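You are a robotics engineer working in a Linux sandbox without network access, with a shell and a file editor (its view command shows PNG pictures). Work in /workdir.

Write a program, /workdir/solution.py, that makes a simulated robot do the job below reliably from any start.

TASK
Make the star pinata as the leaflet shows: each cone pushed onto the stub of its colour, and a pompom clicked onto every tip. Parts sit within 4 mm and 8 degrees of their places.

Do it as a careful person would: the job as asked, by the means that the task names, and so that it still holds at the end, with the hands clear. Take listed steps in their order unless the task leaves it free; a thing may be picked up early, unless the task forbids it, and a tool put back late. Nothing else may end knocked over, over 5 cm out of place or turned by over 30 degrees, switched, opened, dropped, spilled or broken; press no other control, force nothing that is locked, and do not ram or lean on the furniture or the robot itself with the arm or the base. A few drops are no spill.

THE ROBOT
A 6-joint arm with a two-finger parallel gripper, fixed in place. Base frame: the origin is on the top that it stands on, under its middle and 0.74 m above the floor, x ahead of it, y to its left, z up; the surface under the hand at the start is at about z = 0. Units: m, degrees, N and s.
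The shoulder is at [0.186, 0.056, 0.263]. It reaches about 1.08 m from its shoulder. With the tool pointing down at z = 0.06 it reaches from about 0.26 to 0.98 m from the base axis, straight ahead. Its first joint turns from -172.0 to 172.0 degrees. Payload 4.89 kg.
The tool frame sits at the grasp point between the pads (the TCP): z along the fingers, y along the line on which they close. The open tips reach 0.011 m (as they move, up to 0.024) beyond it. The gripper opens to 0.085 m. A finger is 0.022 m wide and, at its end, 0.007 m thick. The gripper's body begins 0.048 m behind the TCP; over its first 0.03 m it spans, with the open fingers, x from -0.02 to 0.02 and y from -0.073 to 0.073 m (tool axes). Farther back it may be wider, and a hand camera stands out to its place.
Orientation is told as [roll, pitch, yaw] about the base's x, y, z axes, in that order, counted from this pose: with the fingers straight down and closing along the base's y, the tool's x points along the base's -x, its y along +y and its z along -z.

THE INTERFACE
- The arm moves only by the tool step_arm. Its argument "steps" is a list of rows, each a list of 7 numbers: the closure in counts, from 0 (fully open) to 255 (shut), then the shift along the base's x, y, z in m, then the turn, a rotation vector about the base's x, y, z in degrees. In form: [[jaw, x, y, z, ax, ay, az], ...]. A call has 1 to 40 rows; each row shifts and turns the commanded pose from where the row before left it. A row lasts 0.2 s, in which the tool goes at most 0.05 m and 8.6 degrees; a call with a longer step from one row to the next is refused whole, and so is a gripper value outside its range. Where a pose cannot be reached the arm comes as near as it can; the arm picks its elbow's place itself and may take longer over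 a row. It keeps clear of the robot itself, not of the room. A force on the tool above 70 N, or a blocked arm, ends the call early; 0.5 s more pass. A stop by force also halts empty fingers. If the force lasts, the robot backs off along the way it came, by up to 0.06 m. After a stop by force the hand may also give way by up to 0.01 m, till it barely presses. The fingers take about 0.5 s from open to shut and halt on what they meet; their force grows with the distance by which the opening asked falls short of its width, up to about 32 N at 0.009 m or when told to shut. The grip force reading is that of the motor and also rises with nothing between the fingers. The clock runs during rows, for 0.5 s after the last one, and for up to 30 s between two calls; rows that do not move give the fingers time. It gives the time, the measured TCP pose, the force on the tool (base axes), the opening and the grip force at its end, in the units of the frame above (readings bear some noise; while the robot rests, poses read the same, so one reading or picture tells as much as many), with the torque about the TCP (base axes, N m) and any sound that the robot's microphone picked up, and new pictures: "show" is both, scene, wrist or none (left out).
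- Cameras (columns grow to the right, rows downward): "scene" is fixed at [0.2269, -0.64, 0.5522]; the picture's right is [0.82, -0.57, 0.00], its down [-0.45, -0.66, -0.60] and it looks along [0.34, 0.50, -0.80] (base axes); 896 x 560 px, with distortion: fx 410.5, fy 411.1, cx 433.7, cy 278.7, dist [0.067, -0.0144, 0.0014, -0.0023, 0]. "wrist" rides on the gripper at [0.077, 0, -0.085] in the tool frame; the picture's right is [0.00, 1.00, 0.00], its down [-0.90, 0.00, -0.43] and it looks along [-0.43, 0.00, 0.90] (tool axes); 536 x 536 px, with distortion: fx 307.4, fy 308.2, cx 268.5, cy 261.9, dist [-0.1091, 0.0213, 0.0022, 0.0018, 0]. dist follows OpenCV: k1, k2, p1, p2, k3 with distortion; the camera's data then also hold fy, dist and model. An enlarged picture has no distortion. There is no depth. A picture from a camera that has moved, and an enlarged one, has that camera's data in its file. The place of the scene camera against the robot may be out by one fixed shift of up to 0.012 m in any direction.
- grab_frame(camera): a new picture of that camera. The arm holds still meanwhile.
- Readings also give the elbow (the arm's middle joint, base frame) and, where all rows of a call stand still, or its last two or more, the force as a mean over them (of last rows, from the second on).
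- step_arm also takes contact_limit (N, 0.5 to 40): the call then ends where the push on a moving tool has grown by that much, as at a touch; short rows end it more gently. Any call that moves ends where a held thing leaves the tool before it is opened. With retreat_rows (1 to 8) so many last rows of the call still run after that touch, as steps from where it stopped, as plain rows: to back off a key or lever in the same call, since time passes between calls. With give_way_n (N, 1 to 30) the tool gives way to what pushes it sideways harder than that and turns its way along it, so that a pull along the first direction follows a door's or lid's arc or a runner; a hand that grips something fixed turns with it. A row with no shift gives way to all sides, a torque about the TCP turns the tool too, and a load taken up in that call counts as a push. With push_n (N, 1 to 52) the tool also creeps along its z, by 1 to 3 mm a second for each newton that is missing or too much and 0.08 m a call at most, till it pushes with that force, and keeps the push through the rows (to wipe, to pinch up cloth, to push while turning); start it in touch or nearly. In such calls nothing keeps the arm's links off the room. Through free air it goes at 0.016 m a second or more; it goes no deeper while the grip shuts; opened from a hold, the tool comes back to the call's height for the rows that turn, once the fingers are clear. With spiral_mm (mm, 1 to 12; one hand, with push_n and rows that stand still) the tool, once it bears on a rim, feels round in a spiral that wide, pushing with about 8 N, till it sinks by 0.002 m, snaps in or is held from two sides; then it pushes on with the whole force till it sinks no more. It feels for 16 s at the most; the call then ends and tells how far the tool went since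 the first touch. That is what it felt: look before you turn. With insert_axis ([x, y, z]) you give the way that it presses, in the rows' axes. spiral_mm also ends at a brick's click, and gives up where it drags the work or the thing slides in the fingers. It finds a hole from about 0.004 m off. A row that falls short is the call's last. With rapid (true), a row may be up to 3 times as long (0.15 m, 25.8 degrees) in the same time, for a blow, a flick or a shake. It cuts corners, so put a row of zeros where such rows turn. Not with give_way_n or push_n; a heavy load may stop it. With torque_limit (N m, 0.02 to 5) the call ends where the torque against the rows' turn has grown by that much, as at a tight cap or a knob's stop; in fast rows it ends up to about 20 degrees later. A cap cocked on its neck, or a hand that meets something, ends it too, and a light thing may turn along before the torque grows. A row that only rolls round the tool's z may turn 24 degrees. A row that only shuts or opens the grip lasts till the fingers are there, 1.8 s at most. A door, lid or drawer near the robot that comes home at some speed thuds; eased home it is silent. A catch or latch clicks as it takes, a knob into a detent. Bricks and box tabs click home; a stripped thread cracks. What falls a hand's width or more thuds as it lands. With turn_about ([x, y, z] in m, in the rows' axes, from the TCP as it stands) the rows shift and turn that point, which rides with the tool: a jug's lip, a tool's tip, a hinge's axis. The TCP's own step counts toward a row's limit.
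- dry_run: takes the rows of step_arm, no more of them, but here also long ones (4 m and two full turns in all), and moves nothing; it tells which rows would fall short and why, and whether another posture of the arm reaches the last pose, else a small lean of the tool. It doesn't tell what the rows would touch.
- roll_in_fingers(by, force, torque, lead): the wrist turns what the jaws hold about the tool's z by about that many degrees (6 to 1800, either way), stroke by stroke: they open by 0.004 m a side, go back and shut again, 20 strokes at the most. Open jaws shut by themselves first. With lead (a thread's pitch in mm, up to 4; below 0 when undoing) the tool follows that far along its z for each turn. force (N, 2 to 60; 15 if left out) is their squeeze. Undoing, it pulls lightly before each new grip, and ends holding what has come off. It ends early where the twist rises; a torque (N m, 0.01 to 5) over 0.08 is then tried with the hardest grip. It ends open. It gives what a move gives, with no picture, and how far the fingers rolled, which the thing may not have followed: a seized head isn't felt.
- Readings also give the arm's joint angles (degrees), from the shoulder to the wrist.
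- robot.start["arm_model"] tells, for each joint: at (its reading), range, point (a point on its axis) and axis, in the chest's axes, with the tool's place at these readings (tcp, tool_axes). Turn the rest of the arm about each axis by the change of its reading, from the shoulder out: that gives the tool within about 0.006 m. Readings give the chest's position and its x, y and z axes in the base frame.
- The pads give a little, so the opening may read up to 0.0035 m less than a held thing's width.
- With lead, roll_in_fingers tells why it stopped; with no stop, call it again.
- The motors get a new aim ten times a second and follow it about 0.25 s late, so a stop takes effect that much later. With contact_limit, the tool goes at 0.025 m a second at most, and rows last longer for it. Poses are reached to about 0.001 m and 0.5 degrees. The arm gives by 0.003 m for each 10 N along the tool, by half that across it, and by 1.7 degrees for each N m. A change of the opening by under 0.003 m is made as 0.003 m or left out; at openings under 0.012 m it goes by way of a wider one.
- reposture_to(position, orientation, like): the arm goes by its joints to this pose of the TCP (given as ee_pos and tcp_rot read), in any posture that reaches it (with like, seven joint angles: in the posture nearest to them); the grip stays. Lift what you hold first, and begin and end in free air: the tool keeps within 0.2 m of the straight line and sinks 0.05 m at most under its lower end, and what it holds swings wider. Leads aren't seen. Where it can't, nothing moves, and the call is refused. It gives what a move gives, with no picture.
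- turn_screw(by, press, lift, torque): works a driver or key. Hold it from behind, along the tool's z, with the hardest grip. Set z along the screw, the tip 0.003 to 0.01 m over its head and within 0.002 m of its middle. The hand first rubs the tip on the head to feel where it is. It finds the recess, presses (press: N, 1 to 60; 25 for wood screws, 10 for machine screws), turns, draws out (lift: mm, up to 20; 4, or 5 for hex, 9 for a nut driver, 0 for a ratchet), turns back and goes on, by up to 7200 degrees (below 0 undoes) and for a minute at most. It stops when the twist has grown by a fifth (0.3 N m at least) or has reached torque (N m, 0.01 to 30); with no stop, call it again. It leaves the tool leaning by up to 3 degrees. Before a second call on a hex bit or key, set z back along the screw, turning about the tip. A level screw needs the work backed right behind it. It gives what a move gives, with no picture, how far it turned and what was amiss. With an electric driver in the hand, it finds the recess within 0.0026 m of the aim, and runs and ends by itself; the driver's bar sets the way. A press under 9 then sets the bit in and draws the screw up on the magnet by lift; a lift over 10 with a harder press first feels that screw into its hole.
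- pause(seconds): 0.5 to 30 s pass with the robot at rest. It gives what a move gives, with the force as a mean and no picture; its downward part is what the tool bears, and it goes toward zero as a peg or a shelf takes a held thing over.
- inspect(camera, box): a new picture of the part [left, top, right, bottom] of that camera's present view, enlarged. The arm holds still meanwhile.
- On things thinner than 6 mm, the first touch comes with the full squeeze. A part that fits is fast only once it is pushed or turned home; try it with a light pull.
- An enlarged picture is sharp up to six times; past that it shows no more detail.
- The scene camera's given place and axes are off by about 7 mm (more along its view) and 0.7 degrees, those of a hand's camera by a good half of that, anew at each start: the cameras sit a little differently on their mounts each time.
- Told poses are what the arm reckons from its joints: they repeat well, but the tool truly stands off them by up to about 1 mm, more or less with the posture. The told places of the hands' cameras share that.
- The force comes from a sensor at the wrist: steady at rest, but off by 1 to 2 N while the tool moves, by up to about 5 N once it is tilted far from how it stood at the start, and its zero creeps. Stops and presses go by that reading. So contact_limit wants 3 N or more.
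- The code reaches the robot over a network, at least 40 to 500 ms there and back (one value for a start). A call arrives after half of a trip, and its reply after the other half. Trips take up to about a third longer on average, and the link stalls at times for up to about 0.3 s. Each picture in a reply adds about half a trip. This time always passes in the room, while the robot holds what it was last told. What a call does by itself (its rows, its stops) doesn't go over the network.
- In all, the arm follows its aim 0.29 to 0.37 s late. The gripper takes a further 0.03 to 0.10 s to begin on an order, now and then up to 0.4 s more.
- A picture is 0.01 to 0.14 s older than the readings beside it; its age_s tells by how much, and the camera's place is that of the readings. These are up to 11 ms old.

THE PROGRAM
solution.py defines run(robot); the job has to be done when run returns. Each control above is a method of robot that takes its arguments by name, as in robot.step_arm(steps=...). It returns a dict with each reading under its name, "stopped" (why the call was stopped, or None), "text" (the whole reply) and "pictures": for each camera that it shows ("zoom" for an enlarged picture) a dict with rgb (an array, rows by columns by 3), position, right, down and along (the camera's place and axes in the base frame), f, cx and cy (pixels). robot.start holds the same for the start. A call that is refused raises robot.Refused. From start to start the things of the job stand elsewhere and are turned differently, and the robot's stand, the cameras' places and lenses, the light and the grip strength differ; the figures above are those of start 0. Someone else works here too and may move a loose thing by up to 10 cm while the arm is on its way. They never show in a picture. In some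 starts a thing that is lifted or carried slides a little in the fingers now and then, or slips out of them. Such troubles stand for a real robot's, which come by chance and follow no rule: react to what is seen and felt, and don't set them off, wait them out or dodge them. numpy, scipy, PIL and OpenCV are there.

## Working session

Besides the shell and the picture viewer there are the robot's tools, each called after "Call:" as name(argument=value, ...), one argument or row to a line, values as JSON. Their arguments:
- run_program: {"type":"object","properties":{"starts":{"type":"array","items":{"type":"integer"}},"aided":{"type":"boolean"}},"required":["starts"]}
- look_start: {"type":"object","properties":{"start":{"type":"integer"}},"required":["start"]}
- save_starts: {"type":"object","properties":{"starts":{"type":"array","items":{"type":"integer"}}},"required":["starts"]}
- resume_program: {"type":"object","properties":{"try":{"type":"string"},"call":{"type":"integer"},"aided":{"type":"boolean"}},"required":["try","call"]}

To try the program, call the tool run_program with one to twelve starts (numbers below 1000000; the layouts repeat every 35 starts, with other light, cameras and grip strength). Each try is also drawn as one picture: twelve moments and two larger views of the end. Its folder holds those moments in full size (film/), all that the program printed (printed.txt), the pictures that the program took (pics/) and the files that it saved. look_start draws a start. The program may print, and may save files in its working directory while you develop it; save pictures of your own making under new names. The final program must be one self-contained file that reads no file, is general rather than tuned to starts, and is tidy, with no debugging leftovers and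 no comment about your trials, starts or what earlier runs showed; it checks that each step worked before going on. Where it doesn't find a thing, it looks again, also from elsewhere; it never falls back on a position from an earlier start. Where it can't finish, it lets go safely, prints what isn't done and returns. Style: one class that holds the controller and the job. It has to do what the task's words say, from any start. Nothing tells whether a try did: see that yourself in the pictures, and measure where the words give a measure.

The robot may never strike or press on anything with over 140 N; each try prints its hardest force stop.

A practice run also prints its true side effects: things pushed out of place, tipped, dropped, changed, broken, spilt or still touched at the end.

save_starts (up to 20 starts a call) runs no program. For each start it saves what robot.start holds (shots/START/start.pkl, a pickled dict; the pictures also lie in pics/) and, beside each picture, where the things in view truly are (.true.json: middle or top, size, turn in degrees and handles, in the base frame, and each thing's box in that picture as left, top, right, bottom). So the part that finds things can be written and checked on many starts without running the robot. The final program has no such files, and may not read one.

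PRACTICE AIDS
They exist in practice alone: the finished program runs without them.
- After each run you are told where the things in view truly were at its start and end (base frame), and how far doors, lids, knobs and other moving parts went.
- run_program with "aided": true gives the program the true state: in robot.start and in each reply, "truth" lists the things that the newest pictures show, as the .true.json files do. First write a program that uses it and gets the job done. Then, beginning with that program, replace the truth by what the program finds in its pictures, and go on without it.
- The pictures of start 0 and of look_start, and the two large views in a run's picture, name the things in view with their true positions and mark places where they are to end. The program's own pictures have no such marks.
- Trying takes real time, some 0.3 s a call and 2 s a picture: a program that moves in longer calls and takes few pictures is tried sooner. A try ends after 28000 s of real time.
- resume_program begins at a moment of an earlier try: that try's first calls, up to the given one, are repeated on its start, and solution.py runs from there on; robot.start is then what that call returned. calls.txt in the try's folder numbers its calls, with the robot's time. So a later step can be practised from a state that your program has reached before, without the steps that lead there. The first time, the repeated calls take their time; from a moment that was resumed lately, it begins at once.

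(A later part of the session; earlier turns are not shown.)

```bash
cd /workdir && ls && wc -l src/*.py
```

```text
__pycache__
build.sh
pics
runs
shots
solution.py
src
src_ctx5
src_ctx7a
src_ctx8a
start0
tmp
   263 src/a_head.py
   551 src/b_vision.py
   258 src/c_motion.py
   202 src/d_plan.py
   214 src/e_look.py
   429 src/f_job.py
    48 src/x_exp.py
     4 src/y_exp.py
   122 src/z_debug.py
  2091 total
```

```bash
cd /workdir && cat src/a_head.py src/b_vision.py
```

```text
"""Builds the star pinata in the order of its leaflet."""
from collections import Counter
from contextlib import suppress
from types import SimpleNamespace as Record

import cv2
import numpy as np
from scipy.spatial import cKDTree
from scipy.spatial.transform import Rotation

UP = np.array([0.0, 0.0, 1.0])
SLANT = np.array([0.48, 0.6, 0.64])  # a direction along which no part ever points

# The robot (m, degrees).
TOOL_DOWN = np.diag([-1.0, 1.0, -1.0])
SHOULDER = np.array([0.06, 0.0, 0.263])
UPPER_ARM, FOREARM, WRIST_SIDE, WRIST_LINK, HAND_LENGTH = 0.425, 0.392, 0.134, 0.1, 0.242
JOINT_MIN = np.array([-166.0, -60.0, 10.0, -62.0, 22.0, -171.0])
JOINT_MAX = np.array([166.0, 108.0, 160.0, 269.0, 158.0, 171.0])
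FULL_OPENING = 0.0853
CAMERA_PLACE = np.array([0.077, 0.0, -0.085])
CAMERA_TILT = 25.5
PLATE_MIDDLE, PLATE_HALF = np.array([0.005, -0.045, 0.088]), np.array([0.155, 0.175, 0.013])
SHOULDER_SWEEP = 0.226  # how far the shoulder's housing reaches from the first joint's axis
POLE, POLE_HEAD = np.array([-0.09, -0.17]), 0.96  # the mast on the robot's stand, and the height of what it carries
CUT_SHORT = ("out of reach", "now the measured one")  # words of a reply whose rows did not all run

# The kit (m, degrees). Distances on the ball count from its centre.
BALL_HEIGHT, BALL_RADIUS, STUB_RISE = 0.098, 0.056, 12.0
STUB_RADIUS, STUB_CHAMFER, SIDE_STUB_END, TOP_STUB_END = 0.016, 0.0025, 0.076, 0.085
COLLAR_RADIUS, COLLAR_TOP = 0.022, 0.056
STUB_BEARING = {"red": 0, "yellow": 60, "blue": 120, "orange": 180, "green": 240, "purple": 300}
STUBS = (*STUB_BEARING, "pink")
PART_COLOUR = {"rosette": "yellow", "pompom": "white"}  # a cone has the colour of its stub
CONE_SAG = 4.3
CONE_LENGTH, PIN_FOOT, POMPOM_LENGTH, ROSETTE_HEIGHT = 0.099, 0.088, 0.026, 0.009
LEAFLET_WIDTH, LEAFLET_HEIGHT, LEAFLET_LEAN, LEAFLET_DEPTH = 0.42, 0.297, 60.0, 0.19
LEAFLET_PLAY, LEAFLET_SWING = 0.024, 21.0  # how far it may be slid along and back, and turned, out of the arm's way
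RESTING = {"cone": (CONE_LENGTH, 0.0205, 12.7), "pompom": (POMPOM_LENGTH, 0.012, 0.0),
           "rosette": (ROSETTE_HEIGHT, 0.027, 0.0)}  # length, radius, dip of the axis when lying
FLAP_RINGS = np.array([(0.0248, 0.0041), (0.0229, 0.0084), (0.017, 0.0114), (0.028, 0.0047), (0.028, 0.0093),
                       (0.023, 0.013), (0.019, 0.0143)])  # height and radius of the edges of a pompom's flaps
BLOB_AREA = {"cone": 0.0018, "pompom": 0.0005, "rosette": 0.0015}

# The leaflet's steps. Within a step the order is free.
STEPS = [[("cone", "purple"), ("cone", "green"), ("cone", "red")],
         [("cone", "orange"), ("cone", "blue"), ("cone", "yellow")],
         [("rosette", "pink")], [("cone", "pink")], [("pompom", "pink")],
         [("pompom", "green"), ("pompom", "purple"), ("pompom", "red")],
         [("pompom", "yellow"), ("pompom", "blue"), ("pompom", "orange")]]
WHOLE, ARMS = {entry for step in STEPS for entry in step}, {("cone", stub) for stub in STUB_BEARING}

# For each kind: the opening on the way in, the opening asked (the cones crack in a hard grip), the part's width,
# how far the finger tips pass its axis, and the angles between fingers and axis, the best first. At a negative
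# angle the camera is on the other side.
GRIPS = {"cone": Record(open=0.058, shut=0.037, width=0.041, bite=0.0105,
                        leans=(52, 59, 43, 34, 49, 72, 86, 102, 118, 134, -86, -102)),
         "pompom": Record(open=0.04, shut=0.019, width=0.0235, bite=0.006, leans=(42, 52, 60, 31, 18, 75, 90)),
         "rosette": Record(open=0.072, shut=0.044, width=0.0536, bite=0.004, leans=(0, 12, 24)),
         "ball": Record(open=0.05, shut=0.0, width=0.032, bite=0.016, leans=(0, 15, 30))}
STEEPEST_LEAN = 65  # a grip beyond this only serves to move a part that lies on its side
SHALLOW_BITES = {("cone", 49): 0.004}  # a grip with the very tips, for the edge of the arm's reach

# The ball slides before a side pompom clicks, so these are tapped home against its inertia with the back of the
# shut fingers. The arm lags: told to go out by the stroke and straight back, it turns round after the swing.
TAP_STROKE, TAP_SWING = 0.1, 0.072
TAP_DRIFT = 0.02  # how far the taps may carry the ball off
FINGER_BACKS = [Record(base=np.array([0, -s * 0.007, 0.014]), axis=np.array([0.0, s, 0.0])) for s in (1, -1)]
FINGER_TIPS = Record(base=np.array([0, 0, 0.024]), axis=-UP)
MOUNT_VIEWS = [(0.25, 0, 0, 80, 0), (0.5, 0, 0, 80, 0), (0.5, 0, 0, -80, 0), (0.25, 0, 0, -80, 0),
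               (0.38, 0, 0, 0, 0.19), (0.38, 0, 0, 0, -0.19), (0.27, 120, 35, 0, 0), (0.27, -120, 35, 0, 0),
               (0.45, 180, 25, 0, 0)]  # distance, bearing, tilt and roll of the camera, and how far it aims to the side
ASTRIDE_OPENING = 0.04  # the fingers turn the star by a side cone without gripping it
TIGHT, ROOMY = 0.006, 0.014  # the clearance that the hand needs, and that beyond which more is no better
HELD_TRIES = 3  # after so many tries with one grip, the part is set down and taken anew
GONE_BELOW = {"cone": 0.3, "rosette": 0.15, "pompom": 0.2}  # share of a fitted part's outline that has its colour

# Ranges of hue, saturation and brightness once a picture is divided by the table's colour. The foil cones
# mirror the table, which in these terms pales them but keeps their hue.
TABLE_TINT = np.array([1.22, 1.0, 0.72])
COLOURS = {
    "purple": [((-122, -68), (0.24, 1), (0.1, 9))],
    "pink": [((-90, -62), (0.26, 0.54), (0.4, 9)), ((-62, -10), (0.26, 0.8), (0.35, 9))],
    "red": [((-30, 12), (0.3, 1), (0.1, 9))],
    "orange": [((17, 35), (0.34, 1), (0.2, 9))],
    "yellow": [((37, 85), (0.32, 1), (0.2, 9)), ((42, 180), (0.12, 0.45), (1.15, 9))],
    "green": [((90, 163), (0.3, 1), (0.12, 1.3))],
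    "blue": [((206, 234), (0.42, 1), (0.12, 9))],
    "white": [((192, 232), (0.16, 0.5), (0.15, 9))],
    "paper": [((192, 232), (0.14, 0.45), (0.45, 9))],
    "table": [((-125, 235), (0, 0.17), (0.35, 1.6))],
}
MIDDLE_HUE = {"purple": (-125, -74), "pink": (-70, -12), "red": (-8, 9)}


def unit(v):
    v = np.asarray(v, float)
    return v / np.maximum(np.linalg.norm(v, axis=-1, keepdims=True), 1e-12)


def turn(axis, degrees):
    """Rotation matrices about the base axis 'x', 'y' or 'z'."""
    a = np.radians(np.asarray(degrees, float))
    i = "xyz".index(axis)
    j, k = (i + 1) % 3, (i + 2) % 3
    m = np.zeros(a.shape + (3, 3))
    m[..., i, i] = 1.0
    m[..., j, j] = m[..., k, k] = np.cos(a)
    m[..., k, j] = np.sin(a)
    m[..., j, k] = -np.sin(a)
    return m


def direction(bearing, rise=0.0):
    b, r = np.broadcast_arrays(np.radians(bearing), np.radians(rise))
    return np.stack([np.cos(b) * np.cos(r), np.sin(b) * np.cos(r), np.sin(r)], -1)


def bearing_of(v):
    return float(np.degrees(np.arctan2(v[1], v[0])))


def angle_between(a, b):
    return float(np.degrees(np.arccos(np.clip(unit(a) @ unit(b), -1.0, 1.0))))


def frame_along(z, x=None):
    """Axes (as columns) with the given z, and with x as near to the given one as can be."""
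    z = unit(z)
    x = np.eye(3)[np.argmin(np.abs(z))] if x is None else np.asarray(x, float)
    x = unit(x - z * (x @ z))
    return np.column_stack([x, np.cross(z, x), z])


def level_frame(z):
    """Axes with the given z and a level x."""
    x = np.cross(UP, z)
    return frame_along(z, x if np.linalg.norm(x) > 0.1 else (0, 1, 0))


def across(v, axis):
    """The part of a vector that is square to an axis."""
    return v - (v @ axis) * axis


def turn_between(start, end):
    """The rotation vector, in degrees, that takes one set of axes to another."""
    return Rotation.from_matrix(end @ start.T).as_rotvec(degrees=True)


def arm_frames(q):
    """Side axis, elbow, wrist, wrist link, TCP and tool axes for joint angles (..., 6)."""
    q = np.asarray(q, float)
    side = direction(q[..., 0] + 90)
    elbow = SHOULDER + UPPER_ARM * direction(q[..., 0], 90 - q[..., 1])
    wrist = elbow + FOREARM * direction(q[..., 0], 90 - q[..., 1] - q[..., 2])
    pitch = q[..., 1] + q[..., 2] - q[..., 3]
    link = direction(q[..., 0], -pitch)
    axes = (turn("z", q[..., 0]) @ turn("y", pitch) @ turn("x", 90 - q[..., 4])
            @ turn("z", -q[..., 5]) @ TOOL_DOWN)
    tcp = wrist + WRIST_SIDE * side + WRIST_LINK * link + HAND_LENGTH * axes[..., 2]
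    return side, elbow, wrist, link, tcp, axes


def joint_angles(tcp, axes):
    """Elbow-up joint angles (..., 6) for tool poses; NaN where the arm cannot take them."""
    w = tcp - HAND_LENGTH * axes[..., 2] - SHOULDER
    with np.errstate(invalid="ignore"):
        out = np.sqrt(w[..., 0] ** 2 + w[..., 1] ** 2 - WRIST_SIDE ** 2)
        q1 = np.degrees(np.arctan2(w[..., 1], w[..., 0]) - np.arctan2(WRIST_SIDE, out))
        m = turn("z", -q1) @ axes @ TOOL_DOWN
        pitch = np.arctan2(m[..., 0, 2], m[..., 2, 2])
        q5 = 90 + np.degrees(np.arcsin(np.clip(m[..., 1, 2], -1, 1)))
        q6 = -np.degrees(np.arctan2(m[..., 1, 0], m[..., 1, 1]))
        f, z = out - WRIST_LINK * np.cos(pitch), w[..., 2] + WRIST_LINK * np.sin(pitch)
        q3 = np.arccos((f * f + z * z - UPPER_ARM ** 2 - FOREARM ** 2) / (2 * UPPER_ARM * FOREARM))
        q2 = np.arctan2(f, z) - np.arctan2(FOREARM * np.sin(q3), UPPER_ARM + FOREARM * np.cos(q3))
        q = np.stack([q1, *np.degrees([q2, q3, q2 + q3 - pitch]), q5, q6], -1)
        fine = ((q >= JOINT_MIN) & (q <= JOINT_MAX)).all(-1)
    return np.where(fine[..., None], q, np.nan)


def finger_reach(opening):
    """How far the finger tips stand beyond the TCP."""
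    return np.sqrt(0.057 ** 2 - (opening / 2 - 0.006) ** 2) - 0.033


def hand_spheres(opening):
    """Spheres (x, y, z, radius) in the tool frame that cover the hand."""
    half, tip, k = opening / 2, finger_reach(opening), opening / FULL_OPENING
    spheres = [(0, 0, -0.14, 0.044), (0, 0, -0.115, 0.043), (0, 0, -0.067, 0.022),
               (-0.05, 0, -0.122, 0.019), (-0.05, 0, -0.099, 0.019),
               (0.088, 0, -0.097, 0.025), (0.058, 0, -0.118, 0.014)]
    for s in (-1, 1):
        knee = np.array([0, s * (0.055 + 0.012 * k), -0.064 - 0.019 * k, 0.014])
        heel = np.array([0, s * (half + 0.024), tip - 0.044, 0.014])
        spheres += [(0, s * 0.024, -0.086, 0.025), knee, (2 * knee + heel) / 3, (knee + 2 * heel) / 3, heel]
        for x in (-1, 1):
            spheres += [(x * 0.01, s * (half + 0.008), tip - 0.046, 0.0105),
                        (x * 0.01, s * (half / 2 + 0.011), tip / 2 - 0.06, 0.011)]
            spheres += [(x * 0.005, s * (half + 0.006), tip - back, 0.0072) for back in (0.006, 0.017, 0.029)]
    return np.array(spheres, float)


def part_spheres(kind, base, axis):
    """Spheres (x, y, z, radius) that cover a loose part."""
    if kind == "rosette":
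        ring = base + ROSETTE_HEIGHT / 2 * axis + 0.022 * direction(np.arange(0, 360, 30)) @ frame_along(axis).T
        return np.column_stack([ring, np.full(len(ring), 0.007)])
    chain = {"cone": [(0.016, 0.0225), (0.034, 0.018), (0.05, 0.0145), (0.064, 0.0115), (0.076, 0.009),
                      (0.086, 0.0065), (0.095, 0.005)],
             "pompom": [(0.013, 0.0145)]}[kind]
    return np.array([[*(base + h * axis), r] for h, r in chain])


def holding(kind, lean):
    """How a part lies in the tool frame when the fingers lean by so much from its axis and stop short of its base."""
    grip, axis = GRIPS[kind], direction(0, lean - 90)
    bite = SHALLOW_BITES.get((kind, lean), grip.bite)
    height = 0.002 + bite * abs(axis[2]) + 0.011 * abs(axis[0])
    return Record(kind=kind, lean=lean, axis=axis, base=(finger_reach(grip.width) - bite) * UP - height * axis)


def grips_for(kind):
    return [holding(kind, lean) for lean in GRIPS[kind].leans]


def poses_for(held, base, axis):
    """Tool poses all round an axis that bring something in the tool frame to a place."""
    axes = level_frame(axis) @ turn("z", np.arange(0, 360, 10)) @ level_frame(held.axis).T
    return base - axes @ held.base, axes


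def in_sight(points, radius, spheres):
    """Which balls round points of the tool frame the wrist camera sees past the spheres."""
    lines, middles = points - CAMERA_PLACE, spheres[:, :3] - CAMERA_PLACE
    lengths = np.linalg.norm(lines, axis=1, keepdims=True)
    ahead = np.clip(unit(lines) @ middles.T, 0, lengths)
    gaps = np.linalg.norm(middles - ahead[..., None] * unit(lines)[:, None], axis=-1) - spheres[:, 3]
    free = (gaps > radius * ahead / lengths) | (ahead < 0.015)
    local = lines @ turn("y", -CAMERA_TILT)
    return free.all(1) & (np.abs(local[:, :2]).max(1) + radius < 0.8 * local[:, 2])


def joined(ways):
    return Record(**{key: np.concatenate([vars(some)[key] for some in ways]) for key in ("tcp", "axes", "gaps")})


def most_room(options):
    """The most clearance that any of some sets of ways offers, up to what is roomy."""
    room = -1.0
    for ways in options:
        room = max(room, ways.gaps.max())
        if room >= ROOMY:
            return ROOMY
    return room


def box_distance(points, half):
    d = np.abs(points) - half
    return np.linalg.norm(np.maximum(d, 0), axis=-1) + np.minimum(d.max(-1), 0)


def lathe(profile):
    """A solid of revolution about z, as rings of points. The solid fills the room between successive rings."""
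    heights, radii = np.array(profile, float).T
    along = np.concatenate([[0.0], np.cumsum(np.hypot(np.diff(heights), np.diff(radii)))])
    stations = np.union1d(along, np.arange(0, along[-1], 0.012))
    return np.array([np.interp(s, along, radii) * direction(np.arange(0, 360, 7.5)) + np.interp(s, along, heights) * UP
                     for s in stations])


def leaflet_sheet(reach):
    """A sheet as wide as the leaflet that runs from the middle of its lower edge along a vector."""
    return np.array([[(x, 0, 0) + t * reach for t in np.linspace(0, 1, 12)]
                     for x in np.linspace(-1, 1, 12) * LEAFLET_WIDTH / 2])


SHAPES = {
    "cone": lathe([(0.0, 0.0211), (0.014, 0.0212), (0.022, 0.0203), (0.0226, 0.0194), (PIN_FOOT, 0.0046),
                   (PIN_FOOT + 1e-4, 0.0033), (0.098, 0.0033), (CONE_LENGTH, 0.0025)]),
    "pompom": lathe([(0.0, 0.0118), (0.007, 0.0136), (0.012, 0.0142), (0.018, 0.0142), (0.0225, 0.0127),
                     (0.0265, 0.0093), (0.028, 0.0045)]),
    "rosette": np.array([[r * direction(b) + h * UP for r, h in ((0.0166, 0), (0.0265, 0), (0.0265, ROSETTE_HEIGHT),
                                                                 (0.0166, ROSETTE_HEIGHT))]
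                         for b in np.linspace(0, 360, 49)]),
    "sphere": lathe([(-BALL_RADIUS * np.cos(a), BALL_RADIUS * np.sin(a)) for a in np.linspace(0.3, 2.8, 8)]),
    "foot": lathe([(-BALL_HEIGHT, 0.053), (0.006 - BALL_HEIGHT, 0.053), (-0.05, 0.028)]),
    **{name: lathe([(COLLAR_TOP - 0.0015, COLLAR_RADIUS), (COLLAR_TOP, COLLAR_RADIUS), (COLLAR_TOP + 1e-4, STUB_RADIUS),
                    (end - STUB_CHAMFER, STUB_RADIUS), (end, STUB_RADIUS - STUB_CHAMFER)])
       for name, end in (("side stub", SIDE_STUB_END), ("top stub", TOP_STUB_END))},
    "ringed stub": lathe([(COLLAR_TOP + ROSETTE_HEIGHT, STUB_RADIUS), (TOP_STUB_END - STUB_CHAMFER, STUB_RADIUS),
< truncated lines 293-536 >
...))
            if not low < np.median(view.hue[labels == label]) < high:
                continue
            best = None
            for posture in ("upright", "lying") if kind == "cone" else ("upright",):
                score, part = explain_blob(view, kind, colour, middles[label], hidden, [posture])
                if score > 0.3 and (best is None or best.score < 0.75):
                    part, share = refit([view], part, others, (0.01, 0.005, 0.003))
                    score, table, shown = likeness(view, part_piece(part), hidden)
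                    part.score = (score + share) / 2 - 0.05 * (posture != "upright")
                    if table > 0.3 and shown > 0.55 and part.score > (best.score if best else 0.6):
                        best = part
                if best and best.score >= 0.75:
                    break
            found += [best] if best else []
    return found


def gone(view, part, hidden):
    """Whether a picture shows the place of a part without the part."""
    score, _, shown = likeness(view, part_piece(part), hidden)
    return shown > 0.7 and score < 0.15 and np.linalg.norm(part.base - view.eye) < 0.8


def star_part(ball, kind, colour, sagging=True):
    """Where a part sits on the ball. The side cones sag a little on their stubs."""
    if colour == "pink":
        axis = UP
        base = (COLLAR_TOP + (kind != "rosette") * ROSETTE_HEIGHT) * UP
    else:
        axis = direction(ball.bearing + STUB_BEARING[colour], STUB_RISE - sagging * CONE_SAG)
        base = (COLLAR_TOP + sagging * 0.0015) * direction(ball.bearing + STUB_BEARING[colour], STUB_RISE)
    return Record(kind=kind, colour=PART_COLOUR.get(kind, colour), stub=colour,
                  base=ball.centre + base + (kind == "pompom") * PIN_FOOT * axis, axis=axis)


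def stub_piece(ball, colour, ringed):
    """A stub. The top one may be ringed by the rosette, which hides its collar."""
    shape = "side stub" if colour != "pink" else "ringed stub" if ringed else "top stub"
    return piece(shape, colour, ball.centre, frame_along(stub_end(ball, colour)[1], SLANT))


def ball_pieces(ball, fitted):
    """The ball with the parts that are on it."""
    return ([piece(shape, None, ball.centre, np.eye(3)) for shape in ("sphere", "foot")]
            + [stub_piece(ball, stub, ("rosette", "pink") in fitted) for stub in STUBS if ("cone", stub) not in fitted]
            + [part_piece(star_part(ball, *entry)) for entry in sorted(fitted)])


def plain(pieces):
    """The same pieces as things that only hide others."""
    return [Record(rings=solid.rings, colour=None, origin=solid.origin, axes=solid.axes) for solid in pieces]


def ball_at(x):
    return Record(centre=np.array([x[0], x[1], BALL_HEIGHT]), bearing=x[2])


def refit_ball(views, ball, fitted, others, reaches):
    x, share = fit_outlines(lambda x: [(view, ball_pieces(ball_at(x), fitted) + others) for view in views],
                            [*ball.centre[:2], ball.bearing], [0.02, 0.02, 15.0], reaches)
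    return ball_at(x), share


def find_ball(view, fitted, others):
    """The ball, if a picture shows at least four of its stubs or of the cones on them."""
    spots = np.mgrid[-0.5:0.5:0.01, -0.5:0.5:0.01].reshape(2, -1).T
    sight = view.axes[:, 2] / max(-view.axes[2, 2], 0.5)
    spots += (view.eye + (view.eye[2] - BALL_HEIGHT) * sight)[:2]
    centres = np.column_stack([spots, np.full(len(spots), BALL_HEIGHT)])
    blur = 0.006 * view.f / max(view.eye[2] - BALL_HEIGHT, 0.15)
    soft = {colour: cv2.GaussianBlur((view.masks[colour] & ~view.blind).astype(np.float32), (0, 0), blur)
            for colour in STUBS}
    bearings = np.arange(0, 360, 10)
    around = project(view, centres + 0.069 * direction(bearings, STUB_RISE)[:, None])
    score = sample(soft["pink"], project(view, centres + 0.077 * UP)) + sum(
        np.roll(sample(soft[colour], around), -offset // 10, 0) for colour, offset in STUB_BEARING.items())
    k, spot = np.unravel_index(np.argmax(score), score.shape)
    if score[k, spot] < 2.8:
        return None
    ball, share = refit_ball([view], ball_at([*spots[spot], bearings[k]]), fitted, others, (0.012, 0.006, 0.003, 0.003))
    ball.share, ball.score = share, score[k, spot]
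    return ball if share > 0.4 else None


def leaflet_pieces(leaflet):
    return [piece(shape, "board", leaflet.foot, turn("z", leaflet.bearing)) for shape in ("board", "stand")]


def find_leaflet(views, ball, others):
    """The leaflet: the place, facing the ball, where most pictures show paper on its board and none beside it."""
    cell, shares = 0.02, (0.1, 0.35, 0.6, 0.85, 1.15)
    grid = np.stack(np.meshgrid(*[np.arange(-1.3, 1.3, cell)] * 2, [0.0]), -1)[:, :, 0]
    slope = LEAFLET_HEIGHT * direction(90, LEAFLET_LEAN)
    votes = np.zeros((len(shares), len(views), *grid.shape[:2]), np.float32)
    for k, view in enumerate(views):
        hidden = view.blind | np.any([silhouette(view, solid) for solid in others], 0)
        paper = cv2.morphologyEx((view.masks["paper"] & ~hidden).astype(np.uint8), cv2.MORPH_CLOSE, np.ones((13, 13)))
        view.masks["board"] = cv2.morphologyEx(paper, cv2.MORPH_OPEN, np.ones((5, 5))) > 0
        vote = np.where(hidden, 0, 2.0 * view.masks["board"] - 1)
        votes[:, k] = [sample(vote, project(view, grid + share * slope[2] * UP)) for share in shares]
    evidence = votes.sum(1) / np.sqrt(np.maximum(np.abs(votes).sum(1), 1))
    best = (0.0, None)
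    for bearing in np.arange(0, 360, 6):
        total = 0
        for level, share in zip(evidence, shares):
            kernel = np.zeros((41, 41), np.float32)
            for across in np.linspace(-0.26, 0.26, 14):
                x, y, _ = np.rint(turn("z", bearing) @ (share * slope + (across, 0, 0)) / cell).astype(int)
                kernel[20 + y, 20 + x] += 1.0 if share < 1 and abs(across) < LEAFLET_WIDTH / 2 else -0.5
            total = total + cv2.filter2D(level, -1, kernel, borderType=cv2.BORDER_CONSTANT)
        total *= (grid - ball.centre) @ direction(bearing + 90) > 0.04
        if total.max() > best[0]:
            best = (total.max(), [*grid.reshape(-1, 3)[total.argmax(), :2], bearing])
    if best[0] < 30:
        return None

    def placed(x):
        return Record(foot=np.array([x[0], x[1], 0.0]), bearing=x[2])

    x, share = fit_outlines(lambda x: [(view, leaflet_pieces(placed(x)) + others) for view in views],
                            best[1], [0.05, 0.05, 15.0], (0.04, 0.04, 0.02, 0.012, 0.012))
    found = placed(x)
    found.share, found.score = share, best[0]
    return found


def remounted(view, mount):
    """A view from a camera that sits off its told place by mount: a shift and a turn in the tool frame."""
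    tool = view.tool[1]
    twist = Rotation.from_rotvec(tool @ mount[3:], degrees=True).as_matrix()
    return Record(**{**vars(view), "eye": view.told[0] + tool @ mount[:3], "axes": twist @ view.told[1]})


def fit_mount(views, ball, others):
    """The camera's mount and the ball's place that make pictures of the ball from several sides agree."""
    def scenes(x):
        pieces = ball_pieces(ball_at(x), set()) + others
        return [(remounted(view, x[3:]), pieces) for view in views]

    x, share = fit_outlines(scenes, [*ball.centre[:2], ball.bearing] + 6 * [0.0],
                            [0.02, 0.02, 10.0] + 3 * [0.006] + 3 * [0.5], np.geomspace(0.025, 0.0012, 10))
    return x[3:], ball_at(x), share


def displaced(solid, pivot, x):
    """A piece shifted by x[:3] and turned about a pivot by x[3:]."""
    twist = Rotation.from_rotvec(x[3:], degrees=True).as_matrix()
    return Record(rings=solid.rings, colour=solid.colour, origin=pivot + x[:3] + twist @ (solid.origin - pivot),
                  axes=twist @ solid.axes)


def fit_piece(views, solid, pivot, others, spread, reaches):
    """A piece moved to where the pictures show it, and how well it agrees with them.

    spread tells how far it may be off: across its axis, along it (m) and in tilt (degrees)."""
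    def placed(x):
        return displaced(solid, pivot, np.concatenate([solid.axes @ x[:3], solid.axes[:, :2] @ x[3:]]))

    x, share = fit_outlines(lambda x: [(view, [placed(x)] + others) for view in views], np.zeros(5),
                            np.repeat(spread, (2, 1, 2)), reaches)
    return placed(x), share


def centre_pompom(view, solid, reach):
    """A pompom shifted across its axis to where a close picture shows its rings of flaps, and how clear they are.

    It mirrors its surroundings, so this goes by the direction of edges alone."""
    axis = solid.axes[:, 2]
    middle = solid.origin + 0.02 * axis
    pixel = (middle - view.eye) @ view.axes[:, 2] / view.f
    grey = np.log(cv2.GaussianBlur(view.rgb.astype(np.float32).mean(-1), (0, 0), 1.5) + 12)
    slope = (cv2.Sobel(grey, -1, 1, 0) + 1j * cv2.Sobel(grey, -1, 0, 1)) / 8
    edges = np.where(view.blind, 0, slope ** 2 / (np.abs(slope) ** 2 + 0.012 ** 2))
    heights, radii = FLAP_RINGS.T[..., None, None]
    spokes = radii * direction(np.arange(0, 360, 3)) @ solid.axes.T
    points = solid.origin + heights * axis + spokes
    facing = (unit(spokes + (heights - 0.014) * axis) * unit(view.eye - points)).sum(-1) > -0.25
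    places = project(view, points)
    tangents = unit(np.roll(places, 1, 1) - np.roll(places, -1, 1)) @ (1, 1j)
    rings = np.zeros(grey.shape, complex)
    np.add.at(rings, tuple(np.clip(np.rint(places[facing]).astype(int), 0, len(grey) - 1).T[::-1]), -tangents[facing] ** 2)
    match = np.fft.ifft2(np.fft.fft2(edges) * np.fft.fft2(rings).conj()).real / facing.sum()
    span = int(reach / pixel)
    match = cv2.GaussianBlur(np.roll(match, (span, span), (0, 1)), (0, 0), 0.00025 / pixel)[:2 * span + 1, :2 * span + 1]
    ray = rays(view, project(view, middle) + np.array(np.unravel_index(match.argmax(), match.shape))[::-1] - span)
    shift = view.eye + ray * ((middle - view.eye) @ axis) / (ray @ axis) - middle
    return displaced(solid, middle, np.append(shift, np.zeros(3))), match.max()


def examine(view, part, others):
    """A loose part as a close picture shows it, and how well it agrees with it.

    Only from so near does a pompom that has fallen over look different from one that stands."""
    reaches = (0.008, 0.004, 0.002, 0.0015)
    if part.kind != "pompom":
        return refit([view], part, others, reaches)
    poses = [("upright", 0.0)] + [("lying", part.bearing + twist) for twist in range(0, 360, 45)]
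    fits = [refit([view], resting(part.kind, part.colour, part.spot, *pose), others, reaches) for pose in poses]
    return max(fits, key=lambda fit: fit[1] + centre_pompom(view, part_piece(fit[0]), 0.002)[1])


def kit_spheres(ball, fitted, loose, skip=None):
    """Spheres (x, y, z, radius) that cover the kit, but for a loose part, or a stub with its parts, to skip."""
    found = [[(0.0, 0.0, -1.0, 0.0)]] + [part_spheres(part.kind, part.base, part.axis) for part in loose
                                         if part is not skip]
    if ball is not None:
        foot = ball.centre + 0.04 * direction(np.arange(0, 360, 30)) - (BALL_HEIGHT - 0.006) * UP
        found += [[(*ball.centre, 0.058), (*(ball.centre - 0.07 * UP), 0.036)], np.column_stack([foot, [0.016] * 12])]
        for stub in STUBS:
            if stub != skip and ("cone", stub) not in fitted:
                end, axis = stub_end(ball, stub)
                found.append([(*(end - 0.011 * axis), 0.019)])
        for part in (star_part(ball, kind, stub) for kind, stub in fitted if stub != skip):
            found.append(part_spheres(part.kind, part.base, part.axis))
    return np.vstack(found)


def stub_end(ball, stub):
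    axis = star_part(ball, "cone", stub, sagging=False).axis
    return ball.centre + (TOP_STUB_END if stub == "pink" else SIDE_STUB_END) * axis, axis


def outwardness(ball, stub):
    """How far a stub points away from the robot."""
    return stub_end(ball, stub)[1] @ unit((ball.centre - SHOULDER) * (1, 1, 0))


def places_between(ball, goal):
    """Places of the ball, close together, on its straight way to a goal."""
    shift, twist = goal.centre - ball.centre, goal.bearing - ball.bearing
    return [Record(centre=ball.centre + share * shift, bearing=ball.bearing + share * twist)
            for share in np.linspace(0, 1, int(max(np.linalg.norm(shift) / 0.02, abs(twist) / 8)) + 2)]


def carried(tcp, axes, ball, place):
    """Tool poses as they become when they go along with the ball to another place."""
    twist = turn("z", place.bearing - ball.bearing)
    return place.centre + (tcp - ball.centre) @ twist.T, twist @ axes


def seat_of(ball, kind, stub):
    """What a part goes onto: its piece, its end and axis, how deep the part slides on and how wide it is."""
    if kind == "pompom":
        cone = star_part(ball, "cone", stub)
        return Record(piece=part_piece(cone), length=CONE_LENGTH, end=cone.base + CONE_LENGTH * cone.axis,
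                      axis=cone.axis, depth=CONE_LENGTH - PIN_FOOT, radius=0.007)
    end, axis = stub_end(ball, stub)
    return Record(piece=stub_piece(ball, stub, kind == "cone"), length=(end - ball.centre) @ axis, end=end, axis=axis,
                  depth=(end - star_part(ball, kind, stub, sagging=False).base) @ axis, radius=STUB_RADIUS)


def leaflet_distance(leaflet, points):
    """Distance to the wedge that holds the leaflet and its stand. Until it is found it may stand anywhere."""
    if leaflet is None:
        return np.maximum(points[..., 2] - 0.26, 0.36 - np.linalg.norm(points[..., :2] - SHOULDER[:2], axis=-1))
    x, y, z = np.moveaxis((points - leaflet.foot) @ turn("z", leaflet.bearing), -1, 0)
    _, c, s = direction(90, LEAFLET_LEAN)
    faces = np.array([np.abs(x) - LEAFLET_WIDTH / 2, z * c - y * s,
                      np.maximum(y * c + z * s - LEAFLET_HEIGHT, y - LEAFLET_DEPTH)])
    return np.linalg.norm(np.maximum(faces, 0), axis=0) + np.minimum(faces.max(0), 0) - 0.008


def swung_back(leaflet, done, twist):
    """The leaflet once its end near the robot, turned back by so many degrees already, is turned back to twist.

    Its middle gives way only in the first third of the swing."""
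    axes = turn("z", leaflet.bearing)
    side = np.sign((leaflet.foot - SHOULDER) @ axes[:, 0])
    shift = LEAFLET_PLAY * np.diff(np.minimum(3 * np.array([done, twist]) / LEAFLET_SWING, 1)) * axes @ (side, 1, 0)
    bearing = leaflet.bearing - side * (twist - done)
    return Record(foot=leaflet.foot + shift + (axes - turn("z", bearing)) @ (0, 0.085, 0), bearing=bearing)


def top_edge(leaflet):
    """The tool pose that holds the leaflet by the middle of its top edge. The tool's x points to the near end."""
    board = turn("z", leaflet.bearing) @ frame_along(direction(90, LEAFLET_LEAN), (1, 0, 0))
    edge = leaflet.foot + LEAFLET_HEIGHT * board[:, 2]
    return edge, frame_along(-board[:, 2], np.sign((SHOULDER - edge) @ board[:, 0]) * board[:, 0])
```

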